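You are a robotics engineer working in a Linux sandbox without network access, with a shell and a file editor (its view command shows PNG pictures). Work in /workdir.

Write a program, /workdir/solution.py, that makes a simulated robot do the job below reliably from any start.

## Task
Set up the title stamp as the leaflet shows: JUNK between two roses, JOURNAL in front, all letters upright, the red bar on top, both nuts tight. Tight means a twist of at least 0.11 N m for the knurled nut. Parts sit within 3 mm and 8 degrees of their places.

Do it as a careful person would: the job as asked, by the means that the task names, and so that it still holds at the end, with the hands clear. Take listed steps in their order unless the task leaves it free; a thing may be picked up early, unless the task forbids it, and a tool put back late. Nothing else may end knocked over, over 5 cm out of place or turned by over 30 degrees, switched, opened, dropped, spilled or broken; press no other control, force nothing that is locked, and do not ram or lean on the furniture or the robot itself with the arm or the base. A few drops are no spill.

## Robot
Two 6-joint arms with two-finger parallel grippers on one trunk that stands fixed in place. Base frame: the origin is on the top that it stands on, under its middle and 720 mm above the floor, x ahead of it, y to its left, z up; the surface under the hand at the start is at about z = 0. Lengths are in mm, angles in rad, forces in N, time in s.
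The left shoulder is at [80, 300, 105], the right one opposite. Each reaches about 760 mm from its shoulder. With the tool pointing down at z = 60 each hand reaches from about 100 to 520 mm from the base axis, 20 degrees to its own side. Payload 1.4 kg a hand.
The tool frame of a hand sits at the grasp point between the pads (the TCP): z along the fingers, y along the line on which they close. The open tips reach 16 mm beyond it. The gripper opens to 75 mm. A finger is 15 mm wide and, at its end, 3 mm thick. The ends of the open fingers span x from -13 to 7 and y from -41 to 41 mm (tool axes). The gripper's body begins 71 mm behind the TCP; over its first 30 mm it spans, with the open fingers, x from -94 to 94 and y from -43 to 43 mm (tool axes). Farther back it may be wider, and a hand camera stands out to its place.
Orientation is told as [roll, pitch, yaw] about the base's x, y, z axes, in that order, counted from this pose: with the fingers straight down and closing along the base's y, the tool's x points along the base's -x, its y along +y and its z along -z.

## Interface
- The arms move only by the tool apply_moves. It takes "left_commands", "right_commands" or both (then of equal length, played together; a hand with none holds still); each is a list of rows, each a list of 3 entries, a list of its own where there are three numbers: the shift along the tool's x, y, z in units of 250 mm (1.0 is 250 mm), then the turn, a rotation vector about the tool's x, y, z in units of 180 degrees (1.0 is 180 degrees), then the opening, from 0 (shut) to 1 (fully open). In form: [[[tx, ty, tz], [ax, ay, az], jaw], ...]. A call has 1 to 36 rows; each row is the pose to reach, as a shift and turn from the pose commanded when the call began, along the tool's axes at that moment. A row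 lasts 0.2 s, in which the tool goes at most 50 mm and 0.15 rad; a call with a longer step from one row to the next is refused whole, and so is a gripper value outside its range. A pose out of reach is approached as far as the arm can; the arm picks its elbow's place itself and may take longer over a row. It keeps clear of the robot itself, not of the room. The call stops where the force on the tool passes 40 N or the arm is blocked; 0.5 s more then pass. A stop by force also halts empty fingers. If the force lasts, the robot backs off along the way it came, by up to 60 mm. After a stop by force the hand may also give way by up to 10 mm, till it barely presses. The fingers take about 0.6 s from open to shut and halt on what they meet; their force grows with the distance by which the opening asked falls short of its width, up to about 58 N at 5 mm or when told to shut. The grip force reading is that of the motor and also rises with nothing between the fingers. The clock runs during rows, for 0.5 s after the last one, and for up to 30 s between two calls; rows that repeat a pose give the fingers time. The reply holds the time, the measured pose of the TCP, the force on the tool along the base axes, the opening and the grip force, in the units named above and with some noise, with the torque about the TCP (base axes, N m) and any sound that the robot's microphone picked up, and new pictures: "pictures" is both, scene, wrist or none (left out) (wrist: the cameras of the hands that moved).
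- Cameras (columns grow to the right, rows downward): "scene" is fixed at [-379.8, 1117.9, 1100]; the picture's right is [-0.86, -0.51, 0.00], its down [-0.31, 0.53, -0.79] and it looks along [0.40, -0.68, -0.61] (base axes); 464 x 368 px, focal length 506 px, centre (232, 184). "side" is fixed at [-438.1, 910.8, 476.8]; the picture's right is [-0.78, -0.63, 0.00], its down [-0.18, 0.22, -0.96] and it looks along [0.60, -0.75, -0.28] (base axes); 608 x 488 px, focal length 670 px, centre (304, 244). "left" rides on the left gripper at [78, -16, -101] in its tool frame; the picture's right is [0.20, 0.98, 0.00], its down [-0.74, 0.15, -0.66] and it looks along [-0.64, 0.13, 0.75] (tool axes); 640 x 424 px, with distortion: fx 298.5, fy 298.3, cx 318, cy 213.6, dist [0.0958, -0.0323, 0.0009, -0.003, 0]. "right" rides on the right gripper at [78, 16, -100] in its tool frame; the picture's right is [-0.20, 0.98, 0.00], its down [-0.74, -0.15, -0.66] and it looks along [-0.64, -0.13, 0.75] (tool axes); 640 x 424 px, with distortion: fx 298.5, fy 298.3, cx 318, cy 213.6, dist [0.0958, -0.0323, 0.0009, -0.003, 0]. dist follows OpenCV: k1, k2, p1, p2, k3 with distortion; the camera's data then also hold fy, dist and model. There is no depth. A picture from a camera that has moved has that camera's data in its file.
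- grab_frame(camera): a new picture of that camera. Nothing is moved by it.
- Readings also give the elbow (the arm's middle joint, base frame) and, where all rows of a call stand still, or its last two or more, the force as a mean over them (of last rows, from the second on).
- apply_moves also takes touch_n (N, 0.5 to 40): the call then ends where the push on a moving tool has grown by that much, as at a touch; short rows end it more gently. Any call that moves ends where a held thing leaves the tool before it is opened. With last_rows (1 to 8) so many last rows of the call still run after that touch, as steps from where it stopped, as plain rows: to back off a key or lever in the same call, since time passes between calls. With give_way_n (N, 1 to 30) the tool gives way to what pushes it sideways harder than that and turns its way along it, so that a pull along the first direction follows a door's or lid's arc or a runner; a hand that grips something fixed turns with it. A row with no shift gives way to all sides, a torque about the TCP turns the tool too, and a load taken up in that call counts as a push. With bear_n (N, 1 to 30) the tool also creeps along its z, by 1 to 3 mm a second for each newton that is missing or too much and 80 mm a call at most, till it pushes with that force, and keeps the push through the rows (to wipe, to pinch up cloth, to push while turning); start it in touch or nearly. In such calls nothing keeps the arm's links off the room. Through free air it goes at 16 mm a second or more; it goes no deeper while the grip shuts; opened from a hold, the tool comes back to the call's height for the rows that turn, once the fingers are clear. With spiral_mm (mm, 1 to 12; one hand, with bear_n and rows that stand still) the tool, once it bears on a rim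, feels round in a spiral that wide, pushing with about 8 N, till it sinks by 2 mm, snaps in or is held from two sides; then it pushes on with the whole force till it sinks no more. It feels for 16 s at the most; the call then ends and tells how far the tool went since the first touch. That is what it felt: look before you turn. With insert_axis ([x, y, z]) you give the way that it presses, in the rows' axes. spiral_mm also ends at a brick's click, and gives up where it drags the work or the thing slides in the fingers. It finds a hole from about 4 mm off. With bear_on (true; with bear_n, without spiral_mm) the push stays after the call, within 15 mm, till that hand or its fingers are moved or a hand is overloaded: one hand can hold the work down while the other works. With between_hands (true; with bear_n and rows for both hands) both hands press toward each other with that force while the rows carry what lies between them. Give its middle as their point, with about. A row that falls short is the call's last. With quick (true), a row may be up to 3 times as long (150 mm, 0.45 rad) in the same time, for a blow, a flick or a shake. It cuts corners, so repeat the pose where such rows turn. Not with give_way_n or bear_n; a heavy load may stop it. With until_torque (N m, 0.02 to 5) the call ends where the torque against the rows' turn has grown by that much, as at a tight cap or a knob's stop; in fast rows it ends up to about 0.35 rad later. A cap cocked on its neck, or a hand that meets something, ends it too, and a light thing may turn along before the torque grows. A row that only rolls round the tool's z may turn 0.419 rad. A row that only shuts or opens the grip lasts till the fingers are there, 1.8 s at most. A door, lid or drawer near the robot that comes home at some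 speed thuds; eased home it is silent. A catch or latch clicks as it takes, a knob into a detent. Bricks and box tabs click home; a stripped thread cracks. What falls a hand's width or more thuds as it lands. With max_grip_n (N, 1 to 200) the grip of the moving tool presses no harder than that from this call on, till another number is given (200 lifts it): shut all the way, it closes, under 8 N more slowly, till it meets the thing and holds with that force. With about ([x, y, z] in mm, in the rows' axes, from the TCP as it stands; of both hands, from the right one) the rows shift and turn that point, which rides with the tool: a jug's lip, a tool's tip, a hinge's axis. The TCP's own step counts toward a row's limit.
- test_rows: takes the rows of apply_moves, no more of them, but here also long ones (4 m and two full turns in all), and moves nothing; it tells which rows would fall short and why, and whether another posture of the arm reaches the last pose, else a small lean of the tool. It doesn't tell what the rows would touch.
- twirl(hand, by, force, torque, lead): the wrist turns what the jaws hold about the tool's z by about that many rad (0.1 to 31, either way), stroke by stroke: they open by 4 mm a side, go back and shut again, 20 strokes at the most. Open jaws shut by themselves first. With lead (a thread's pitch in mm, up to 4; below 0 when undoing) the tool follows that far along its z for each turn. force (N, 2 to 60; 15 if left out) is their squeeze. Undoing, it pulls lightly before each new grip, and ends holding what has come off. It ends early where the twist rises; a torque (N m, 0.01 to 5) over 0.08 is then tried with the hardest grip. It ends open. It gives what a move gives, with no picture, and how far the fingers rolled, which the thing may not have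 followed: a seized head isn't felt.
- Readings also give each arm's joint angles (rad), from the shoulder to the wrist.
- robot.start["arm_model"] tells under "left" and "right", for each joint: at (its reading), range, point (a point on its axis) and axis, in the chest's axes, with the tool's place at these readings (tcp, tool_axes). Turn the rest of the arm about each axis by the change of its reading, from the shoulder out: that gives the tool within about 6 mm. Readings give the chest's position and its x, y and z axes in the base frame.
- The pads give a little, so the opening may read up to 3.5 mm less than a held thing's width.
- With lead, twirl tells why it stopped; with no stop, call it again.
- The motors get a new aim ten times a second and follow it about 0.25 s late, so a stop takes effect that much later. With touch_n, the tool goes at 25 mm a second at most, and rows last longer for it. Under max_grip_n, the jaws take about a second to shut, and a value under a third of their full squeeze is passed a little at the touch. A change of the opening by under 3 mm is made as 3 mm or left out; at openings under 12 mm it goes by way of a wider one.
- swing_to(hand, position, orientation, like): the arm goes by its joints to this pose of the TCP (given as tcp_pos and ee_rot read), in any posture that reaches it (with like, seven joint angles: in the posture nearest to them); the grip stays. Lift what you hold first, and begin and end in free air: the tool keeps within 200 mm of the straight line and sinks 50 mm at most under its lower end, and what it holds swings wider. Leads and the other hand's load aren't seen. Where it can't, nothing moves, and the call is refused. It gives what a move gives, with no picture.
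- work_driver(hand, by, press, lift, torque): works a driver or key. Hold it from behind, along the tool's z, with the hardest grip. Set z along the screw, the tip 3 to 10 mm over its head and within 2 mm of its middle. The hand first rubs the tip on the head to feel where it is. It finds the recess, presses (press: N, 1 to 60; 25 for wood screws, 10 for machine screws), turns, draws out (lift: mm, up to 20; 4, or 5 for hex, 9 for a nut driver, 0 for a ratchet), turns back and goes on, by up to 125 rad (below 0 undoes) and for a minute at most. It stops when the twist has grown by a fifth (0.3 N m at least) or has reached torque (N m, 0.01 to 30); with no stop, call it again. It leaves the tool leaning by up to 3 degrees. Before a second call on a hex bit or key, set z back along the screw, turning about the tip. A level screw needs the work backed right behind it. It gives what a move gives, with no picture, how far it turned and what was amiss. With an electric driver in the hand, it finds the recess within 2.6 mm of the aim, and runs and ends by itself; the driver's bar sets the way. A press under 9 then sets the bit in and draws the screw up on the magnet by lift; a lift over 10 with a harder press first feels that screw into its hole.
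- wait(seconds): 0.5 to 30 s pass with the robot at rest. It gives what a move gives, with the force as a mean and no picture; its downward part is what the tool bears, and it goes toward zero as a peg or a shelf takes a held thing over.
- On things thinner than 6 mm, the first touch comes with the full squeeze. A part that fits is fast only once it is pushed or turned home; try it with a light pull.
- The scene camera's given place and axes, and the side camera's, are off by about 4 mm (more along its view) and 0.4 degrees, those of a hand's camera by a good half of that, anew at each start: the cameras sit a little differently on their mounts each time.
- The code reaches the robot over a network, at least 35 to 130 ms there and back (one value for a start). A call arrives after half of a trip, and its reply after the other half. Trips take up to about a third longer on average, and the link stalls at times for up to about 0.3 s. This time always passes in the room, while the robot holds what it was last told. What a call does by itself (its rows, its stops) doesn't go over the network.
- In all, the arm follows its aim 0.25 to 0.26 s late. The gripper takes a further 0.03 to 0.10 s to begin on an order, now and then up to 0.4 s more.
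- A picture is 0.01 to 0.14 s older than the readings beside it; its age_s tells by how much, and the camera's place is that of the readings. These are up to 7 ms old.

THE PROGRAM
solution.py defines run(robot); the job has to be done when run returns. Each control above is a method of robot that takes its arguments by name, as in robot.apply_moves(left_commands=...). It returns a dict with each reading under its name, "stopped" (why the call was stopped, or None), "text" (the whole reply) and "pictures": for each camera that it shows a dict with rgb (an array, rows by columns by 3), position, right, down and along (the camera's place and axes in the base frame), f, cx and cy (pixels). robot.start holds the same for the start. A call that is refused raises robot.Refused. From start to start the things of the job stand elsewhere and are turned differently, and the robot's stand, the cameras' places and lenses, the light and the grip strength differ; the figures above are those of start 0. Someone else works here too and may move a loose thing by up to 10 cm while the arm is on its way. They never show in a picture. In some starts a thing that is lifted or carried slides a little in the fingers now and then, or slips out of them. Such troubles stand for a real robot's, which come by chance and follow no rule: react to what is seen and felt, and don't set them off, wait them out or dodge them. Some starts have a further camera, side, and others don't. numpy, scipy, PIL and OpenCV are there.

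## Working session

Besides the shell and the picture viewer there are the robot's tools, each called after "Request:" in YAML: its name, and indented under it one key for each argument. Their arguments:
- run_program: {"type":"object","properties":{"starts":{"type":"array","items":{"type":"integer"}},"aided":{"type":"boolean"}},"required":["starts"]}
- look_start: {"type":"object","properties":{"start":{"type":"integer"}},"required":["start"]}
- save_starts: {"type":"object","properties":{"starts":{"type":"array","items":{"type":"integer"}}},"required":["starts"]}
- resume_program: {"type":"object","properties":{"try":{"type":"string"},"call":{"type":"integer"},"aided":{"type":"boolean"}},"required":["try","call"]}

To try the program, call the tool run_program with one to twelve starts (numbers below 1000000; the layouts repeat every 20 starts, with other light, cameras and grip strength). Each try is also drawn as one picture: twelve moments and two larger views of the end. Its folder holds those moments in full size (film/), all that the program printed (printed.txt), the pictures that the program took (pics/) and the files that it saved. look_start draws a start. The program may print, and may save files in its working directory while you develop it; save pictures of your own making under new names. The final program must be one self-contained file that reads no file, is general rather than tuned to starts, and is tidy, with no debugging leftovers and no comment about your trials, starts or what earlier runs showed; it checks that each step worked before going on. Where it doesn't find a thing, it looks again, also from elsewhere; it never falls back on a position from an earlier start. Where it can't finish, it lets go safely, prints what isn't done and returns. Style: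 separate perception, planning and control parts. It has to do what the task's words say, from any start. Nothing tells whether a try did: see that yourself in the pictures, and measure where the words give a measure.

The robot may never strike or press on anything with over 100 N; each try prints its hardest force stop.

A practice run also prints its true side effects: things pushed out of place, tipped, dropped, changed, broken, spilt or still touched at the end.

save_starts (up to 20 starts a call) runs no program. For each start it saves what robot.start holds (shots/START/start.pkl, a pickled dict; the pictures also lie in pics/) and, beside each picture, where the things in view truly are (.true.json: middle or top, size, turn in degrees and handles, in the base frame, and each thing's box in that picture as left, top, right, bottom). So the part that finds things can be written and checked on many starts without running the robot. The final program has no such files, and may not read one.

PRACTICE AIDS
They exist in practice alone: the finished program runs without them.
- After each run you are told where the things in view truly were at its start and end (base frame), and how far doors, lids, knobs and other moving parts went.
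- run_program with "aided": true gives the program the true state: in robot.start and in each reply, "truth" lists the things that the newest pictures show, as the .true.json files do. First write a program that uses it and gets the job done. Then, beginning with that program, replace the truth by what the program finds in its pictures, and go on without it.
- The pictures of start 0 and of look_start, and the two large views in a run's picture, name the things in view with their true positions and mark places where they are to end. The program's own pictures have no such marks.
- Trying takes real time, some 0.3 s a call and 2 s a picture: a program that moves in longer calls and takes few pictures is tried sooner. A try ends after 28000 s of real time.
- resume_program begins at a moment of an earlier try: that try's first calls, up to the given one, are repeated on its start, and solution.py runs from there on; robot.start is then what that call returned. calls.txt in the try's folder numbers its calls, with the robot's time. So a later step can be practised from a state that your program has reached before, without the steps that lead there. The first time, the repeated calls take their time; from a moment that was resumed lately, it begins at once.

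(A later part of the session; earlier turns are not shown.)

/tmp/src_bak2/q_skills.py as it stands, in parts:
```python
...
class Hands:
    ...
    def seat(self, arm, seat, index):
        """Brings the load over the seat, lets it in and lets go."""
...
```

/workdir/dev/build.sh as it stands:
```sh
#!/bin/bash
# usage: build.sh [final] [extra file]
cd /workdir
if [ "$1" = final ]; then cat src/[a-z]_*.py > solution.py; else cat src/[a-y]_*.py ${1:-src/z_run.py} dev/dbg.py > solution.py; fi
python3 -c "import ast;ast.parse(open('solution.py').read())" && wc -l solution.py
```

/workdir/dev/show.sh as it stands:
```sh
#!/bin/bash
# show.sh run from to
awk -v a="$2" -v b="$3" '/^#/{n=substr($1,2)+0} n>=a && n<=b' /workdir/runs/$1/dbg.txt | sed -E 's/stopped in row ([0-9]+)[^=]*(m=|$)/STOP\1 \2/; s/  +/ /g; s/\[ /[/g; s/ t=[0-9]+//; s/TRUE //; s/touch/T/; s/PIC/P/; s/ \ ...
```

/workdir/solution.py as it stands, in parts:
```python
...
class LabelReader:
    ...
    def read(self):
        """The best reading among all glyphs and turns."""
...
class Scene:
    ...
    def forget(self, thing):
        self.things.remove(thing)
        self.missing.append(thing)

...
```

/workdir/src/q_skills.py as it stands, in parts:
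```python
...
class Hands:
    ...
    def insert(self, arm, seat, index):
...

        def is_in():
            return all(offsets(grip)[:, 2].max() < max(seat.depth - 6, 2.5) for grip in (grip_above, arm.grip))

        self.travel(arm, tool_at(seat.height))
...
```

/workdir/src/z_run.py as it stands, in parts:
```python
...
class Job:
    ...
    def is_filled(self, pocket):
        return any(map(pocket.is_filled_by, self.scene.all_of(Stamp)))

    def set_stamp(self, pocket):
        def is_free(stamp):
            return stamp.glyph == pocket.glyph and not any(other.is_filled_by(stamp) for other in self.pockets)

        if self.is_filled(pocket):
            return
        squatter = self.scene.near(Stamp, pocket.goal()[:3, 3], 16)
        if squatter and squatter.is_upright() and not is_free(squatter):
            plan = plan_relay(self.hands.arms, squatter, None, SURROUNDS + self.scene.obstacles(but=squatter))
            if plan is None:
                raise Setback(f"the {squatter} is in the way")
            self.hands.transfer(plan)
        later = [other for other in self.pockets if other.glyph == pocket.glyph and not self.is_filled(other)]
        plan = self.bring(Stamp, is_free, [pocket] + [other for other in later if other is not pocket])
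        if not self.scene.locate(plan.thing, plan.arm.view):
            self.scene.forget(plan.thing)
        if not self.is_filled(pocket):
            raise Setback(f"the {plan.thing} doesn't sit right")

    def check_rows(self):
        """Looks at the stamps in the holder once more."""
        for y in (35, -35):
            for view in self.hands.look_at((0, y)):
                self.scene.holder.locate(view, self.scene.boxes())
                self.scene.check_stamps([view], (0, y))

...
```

Request:
run_program:
  starts: [1120,1122,1123,1126]
  aided: true

```text
start 1120: the program ran to its end; ended at 1372 s after 511 calls; force stops 0; side effects: none; picture: runs/037_start1120/film.png
truly, at the start (base frame, mm): rose stamp middle [310.0, 325.0, 27.0], turned -90.0 degrees; letter j stamp middle [250.0, 325.0, 27.0], turned -90.0 degrees; letter u stamp middle [250.0, -265.0, 27.0], turned 0.0 degrees; letter n stamp middle [250.0, 225.0, 27.0], turned 0.0 degrees; letter k stamp middle [310.0, -265.0, 27.0], turned -90.0 degrees; rose stamp middle [250.0, -165.0, 27.0], turned -180.0 degrees; letter j stamp middle [250.0, -215.0, 27.0], turned -90.0 degrees; letter o stamp middle [250.0, 275.0, 27.0], turned -90.0 degrees; letter u stamp middle [310.0, 175.0, 27.0], turned -180.0 degrees; letter r stamp middle [310.0, -115.0, 27.0], turned -90.0 degrees; letter n stamp middle [310.0, 275.0, 27.0], turned 0.0 degrees; letter a stamp middle [250.0, 175.0, 27.0], turned -90.0 degrees; letter l stamp middle [310.0, -165.0, 27.0], turned -90.0 degrees; pressure bar middle [385.0, 30.0, 31.0], turned -90.0 degrees; knurled nut middle [380.0, 186.0, 12.0], turned -90.0 degrees; knurled nut middle [380.0, -126.0, 12.0], turned -90.0 degrees
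truly, at the end (base frame, mm): rose stamp middle [296.0, 77.0, 27.0], turned -90.0 degrees; letter j stamp middle [254.0, 87.0, 27.0], turned -90.0 degrees; letter u stamp middle [296.0, 39.0, 27.0], turned -90.0 degrees; letter n stamp middle [296.0, 21.0, 27.0], turned -90.0 degrees; letter k stamp middle [296.0, 1.0, 27.0], turned -89.0 degrees; rose stamp middle [296.0, -17.0, 27.0], turned -90.0 degrees; letter j stamp middle [296.0, 58.0, 27.0], turned -90.0 degrees; letter o stamp middle [254.0, 68.0, 27.0], turned -89.0 degrees; letter u stamp middle [254.0, 49.0, 27.0], turned -90.0 degrees; letter r stamp middle [254.0, 30.0, 27.0], turned -90.0 degrees; letter n stamp middle [254.0, 11.0, 27.0], turned -90.0 degrees; letter a stamp middle [254.0, -8.0, 27.0], turned -89.0 degrees; letter l stamp middle [254.0, -27.0, 27.0], turned -90.0 degrees; pressure bar middle [385.0, 30.0, 31.0], turned -90.0 degrees; knurled nut middle [380.0, 186.0, 12.0], turned -90.0 degrees; knurled nut middle [380.0, -126.0, 12.0], turned -90.0 degrees
The title stamp is set up.

start 1122: the program ran to its end; ended at 517 s after 268 calls; force stops 0; side effects: none; picture: runs/037_start1122/film.png
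truly, at the start (base frame, mm): rose stamp middle [310.0, 275.0, 27.0], turned -90.0 degrees; letter j stamp middle [250.0, 275.0, 27.0], turned -90.0 degrees; letter u stamp middle [250.0, -315.0, 27.0], turned 0.0 degrees; letter n stamp middle [250.0, 175.0, 27.0], turned 0.0 degrees; letter k stamp middle [310.0, -315.0, 27.0], turned -90.0 degrees; rose stamp middle [250.0, -215.0, 27.0], turned -180.0 degrees; letter j stamp middle [250.0, -265.0, 27.0], turned -90.0 degrees; letter o stamp middle [250.0, 225.0, 27.0], turned -90.0 degrees; letter u stamp middle [310.0, 125.0, 27.0], turned -180.0 degrees; letter r stamp middle [310.0, -165.0, 27.0], turned -90.0 degrees; letter n stamp middle [310.0, 225.0, 27.0], turned 0.0 degrees; letter a stamp middle [250.0, 125.0, 27.0], turned -90.0 degrees; letter l stamp middle [310.0, -215.0, 27.0], turned -90.0 degrees; pressure bar middle [385.0, -20.0, 31.0], turned -90.0 degrees; knurled nut middle [372.0, 118.0, 12.0], turned -57.0 degrees; knurled nut middle [380.0, -176.0, 12.0], turned -90.0 degrees
truly, at the end (base frame, mm): rose stamp middle [296.0, 28.0, 27.0], turned 0.0 degrees; letter j stamp middle [296.0, 9.0, 27.0], turned -90.0 degrees; letter u stamp middle [254.0, -1.0, 27.0], turned -90.0 degrees; letter n stamp middle [296.0, -29.0, 27.0], turned -90.0 degrees; letter k stamp middle [296.0, -49.0, 27.0], turned -90.0 degrees; rose stamp middle [296.0, -68.0, 27.0], turned 180.0 degrees; letter j stamp middle [254.0, 37.0, 27.0], turned -90.0 degrees; letter o stamp middle [254.0, 18.0, 27.0], turned -91.0 degrees; letter u stamp middle [296.0, -11.0, 27.0], turned -90.0 degrees; letter r stamp middle [254.0, -20.0, 27.0], turned -90.0 degrees; letter n stamp middle [254.0, -39.0, 27.0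], turned -90.0 degrees; letter a stamp middle [254.0, -58.0, 27.0], turned -90.0 degrees; letter l stamp middle [254.0, -77.0, 27.0], turned -90.0 degrees; pressure bar middle [385.0, -20.0, 31.0], turned -90.0 degrees; knurled nut middle [372.0, 118.0, 12.0], turned -57.0 degrees; knurled nut middle [380.0, -176.0, 12.0], turned -90.0 degrees
The title stamp is set up.

start 1123: the program ran to its end; ended at 2176 s after 765 calls; force stops 0; side effects: none; picture: runs/037_start1123/film.png
truly, at the start (base frame, mm): rose stamp middle [310.0, 225.0, 27.0], turned -90.0 degrees; letter j stamp middle [250.0, 225.0, 27.0], turned -90.0 degrees; letter u stamp middle [250.0, -365.0, 27.0], turned 0.0 degrees; letter n stamp middle [250.0, 125.0, 27.0], turned 0.0 degrees; letter k stamp middle [310.0, -365.0, 27.0], turned -90.0 degrees; rose stamp middle [250.0, -265.0, 27.0], turned -180.0 degrees; letter j stamp middle [250.0, -315.0, 27.0], turned -90.0 degrees; letter o stamp middle [250.0, 175.0, 27.0], turned -90.0 degrees; letter u stamp middle [310.0, 75.0, 27.0], turned -180.0 degrees; letter r stamp middle [310.0, -215.0, 27.0], turned -90.0 degrees; letter n stamp middle [310.0, 175.0, 27.0], turned 0.0 degrees; letter a stamp middle [250.0, 75.0, 27.0], turned -90.0 degrees; letter l stamp middle [310.0, -265.0, 27.0], turned -90.0 degrees; pressure bar middle [385.0, -70.0, 31.0], turned -90.0 degrees; knurled nut middle [380.0, 86.0, 12.0], turned -90.0 degrees; knurled nut middle [380.0, -226.0, 12.0], turned -90.0 degrees
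truly, at the end (base frame, mm): rose stamp middle [296.0, -117.0, 27.0], turned -180.0 degrees; letter j stamp middle [254.0, -13.0, 27.0], turned -90.0 degrees; letter u stamp middle [254.0, -51.0, 27.0], turned -90.0 degrees; letter n stamp middle [296.0, -80.0, 27.0], turned -90.0 degrees; letter k stamp middle [296.0, -98.0, 27.0], turned -90.0 degrees; rose stamp middle [296.0, -22.0, 27.0], turned -180.0 degrees; letter j stamp middle [296.0, -42.0, 27.0], turned -90.0 degrees; letter o stamp middle [254.0, -32.0, 27.0], turned -90.0 degrees; letter u stamp middle [296.0, -60.0, 27.0], turned -90.0 degrees; letter r stamp middle [254.0, -70.0, 27.0], turned -90.0 degrees; letter n stamp middle [255.0, -90.0, 27.0], turned -90.0 degrees; letter a stamp middle [254.0, -108.0, 27.0], turned -90.0 degrees; letter l stamp middle [254.0, -127.0, 27.0], turned -90.0 degrees; pressure bar middle [385.0, -70.0, 31.0], turned -90.0 degrees; knurled nut middle [380.0, 86.0, 12.0], turned -90.0 degrees; knurled nut middle [380.0, -226.0, 12.0], turned -90.0 degrees
The title stamp is set up.

start 1126: the program ran to its end; ended at 872 s after 394 calls; force stops 0; side effects: none; picture: runs/037_start1126/film.png
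truly, at the start (base frame, mm): rose stamp middle [310.0, 175.0, 27.0], turned -90.0 degrees; letter j stamp middle [250.0, 175.0, 27.0], turned -90.0 degrees; letter u stamp middle [250.0, -415.0, 27.0], turned 0.0 degrees; letter n stamp middle [250.0, 75.0, 27.0], turned 0.0 degrees; letter k stamp middle [310.0, -415.0, 27.0], turned -90.0 degrees; rose stamp middle [250.0, -315.0, 27.0], turned -180.0 degrees; letter j stamp middle [250.0, -365.0, 27.0], turned -90.0 degrees; letter o stamp middle [250.0, 125.0, 27.0], turned -90.0 degrees; letter u stamp middle [310.0, 25.0, 27.0], turned -180.0 degrees; letter r stamp middle [310.0, -265.0, 27.0], turned -90.0 degrees; letter n stamp middle [310.0, 125.0, 27.0], turned 0.0 degrees; letter a stamp middle [250.0, 25.0, 27.0], turned -90.0 degrees; letter l stamp middle [310.0, -315.0, 27.0], turned -90.0 degrees; pressure bar middle [385.0, -120.0, 31.0], turned -90.0 degrees; knurled nut middle [360.0, 19.0, 12.0], turned -15.0 degrees; knurled nut middle [380.0, -276.0, 12.0], turned -90.0 degrees
truly, at the end (base frame, mm): rose stamp middle [296.0, -73.0, 27.0], turned -179.0 degrees; letter j stamp middle [296.0, -92.0, 27.0], turned -90.0 degrees; letter u stamp middle [254.0, -102.0, 27.0], turned -90.0 degrees; letter n stamp middle [254.0, -139.0, 27.0], turned -90.0 degrees; letter k stamp middle [296.0, -149.0, 27.0], turned -90.0 degrees; rose stamp middle [296.0, -168.0, 27.0], turned -90.0 degrees; letter j stamp middle [255.0, -63.0, 27.0], turned -90.0 degrees; letter o stamp middle [254.0, -82.0, 27.0], turned -90.0 degrees; letter u stamp middle [296.0, -111.0, 27.0], turned -90.0 degrees; letter r stamp middle [254.0, -121.0, 27.0], turned -90.0 degrees; letter n stamp middle [296.0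, -129.0, 27.0], turned -90.0 degrees; letter a stamp middle [254.0, -159.0, 27.0], turned -90.0 degrees; letter l stamp middle [254.0, -177.0, 27.0], turned -89.0 degrees; pressure bar middle [385.0, -120.0, 31.0], turned -90.0 degrees; knurled nut middle [360.0, 19.0, 12.0], turned -15.0 degrees; knurled nut middle [380.0, -276.0, 12.0], turned -90.0 degrees
The title stamp is set up.
```

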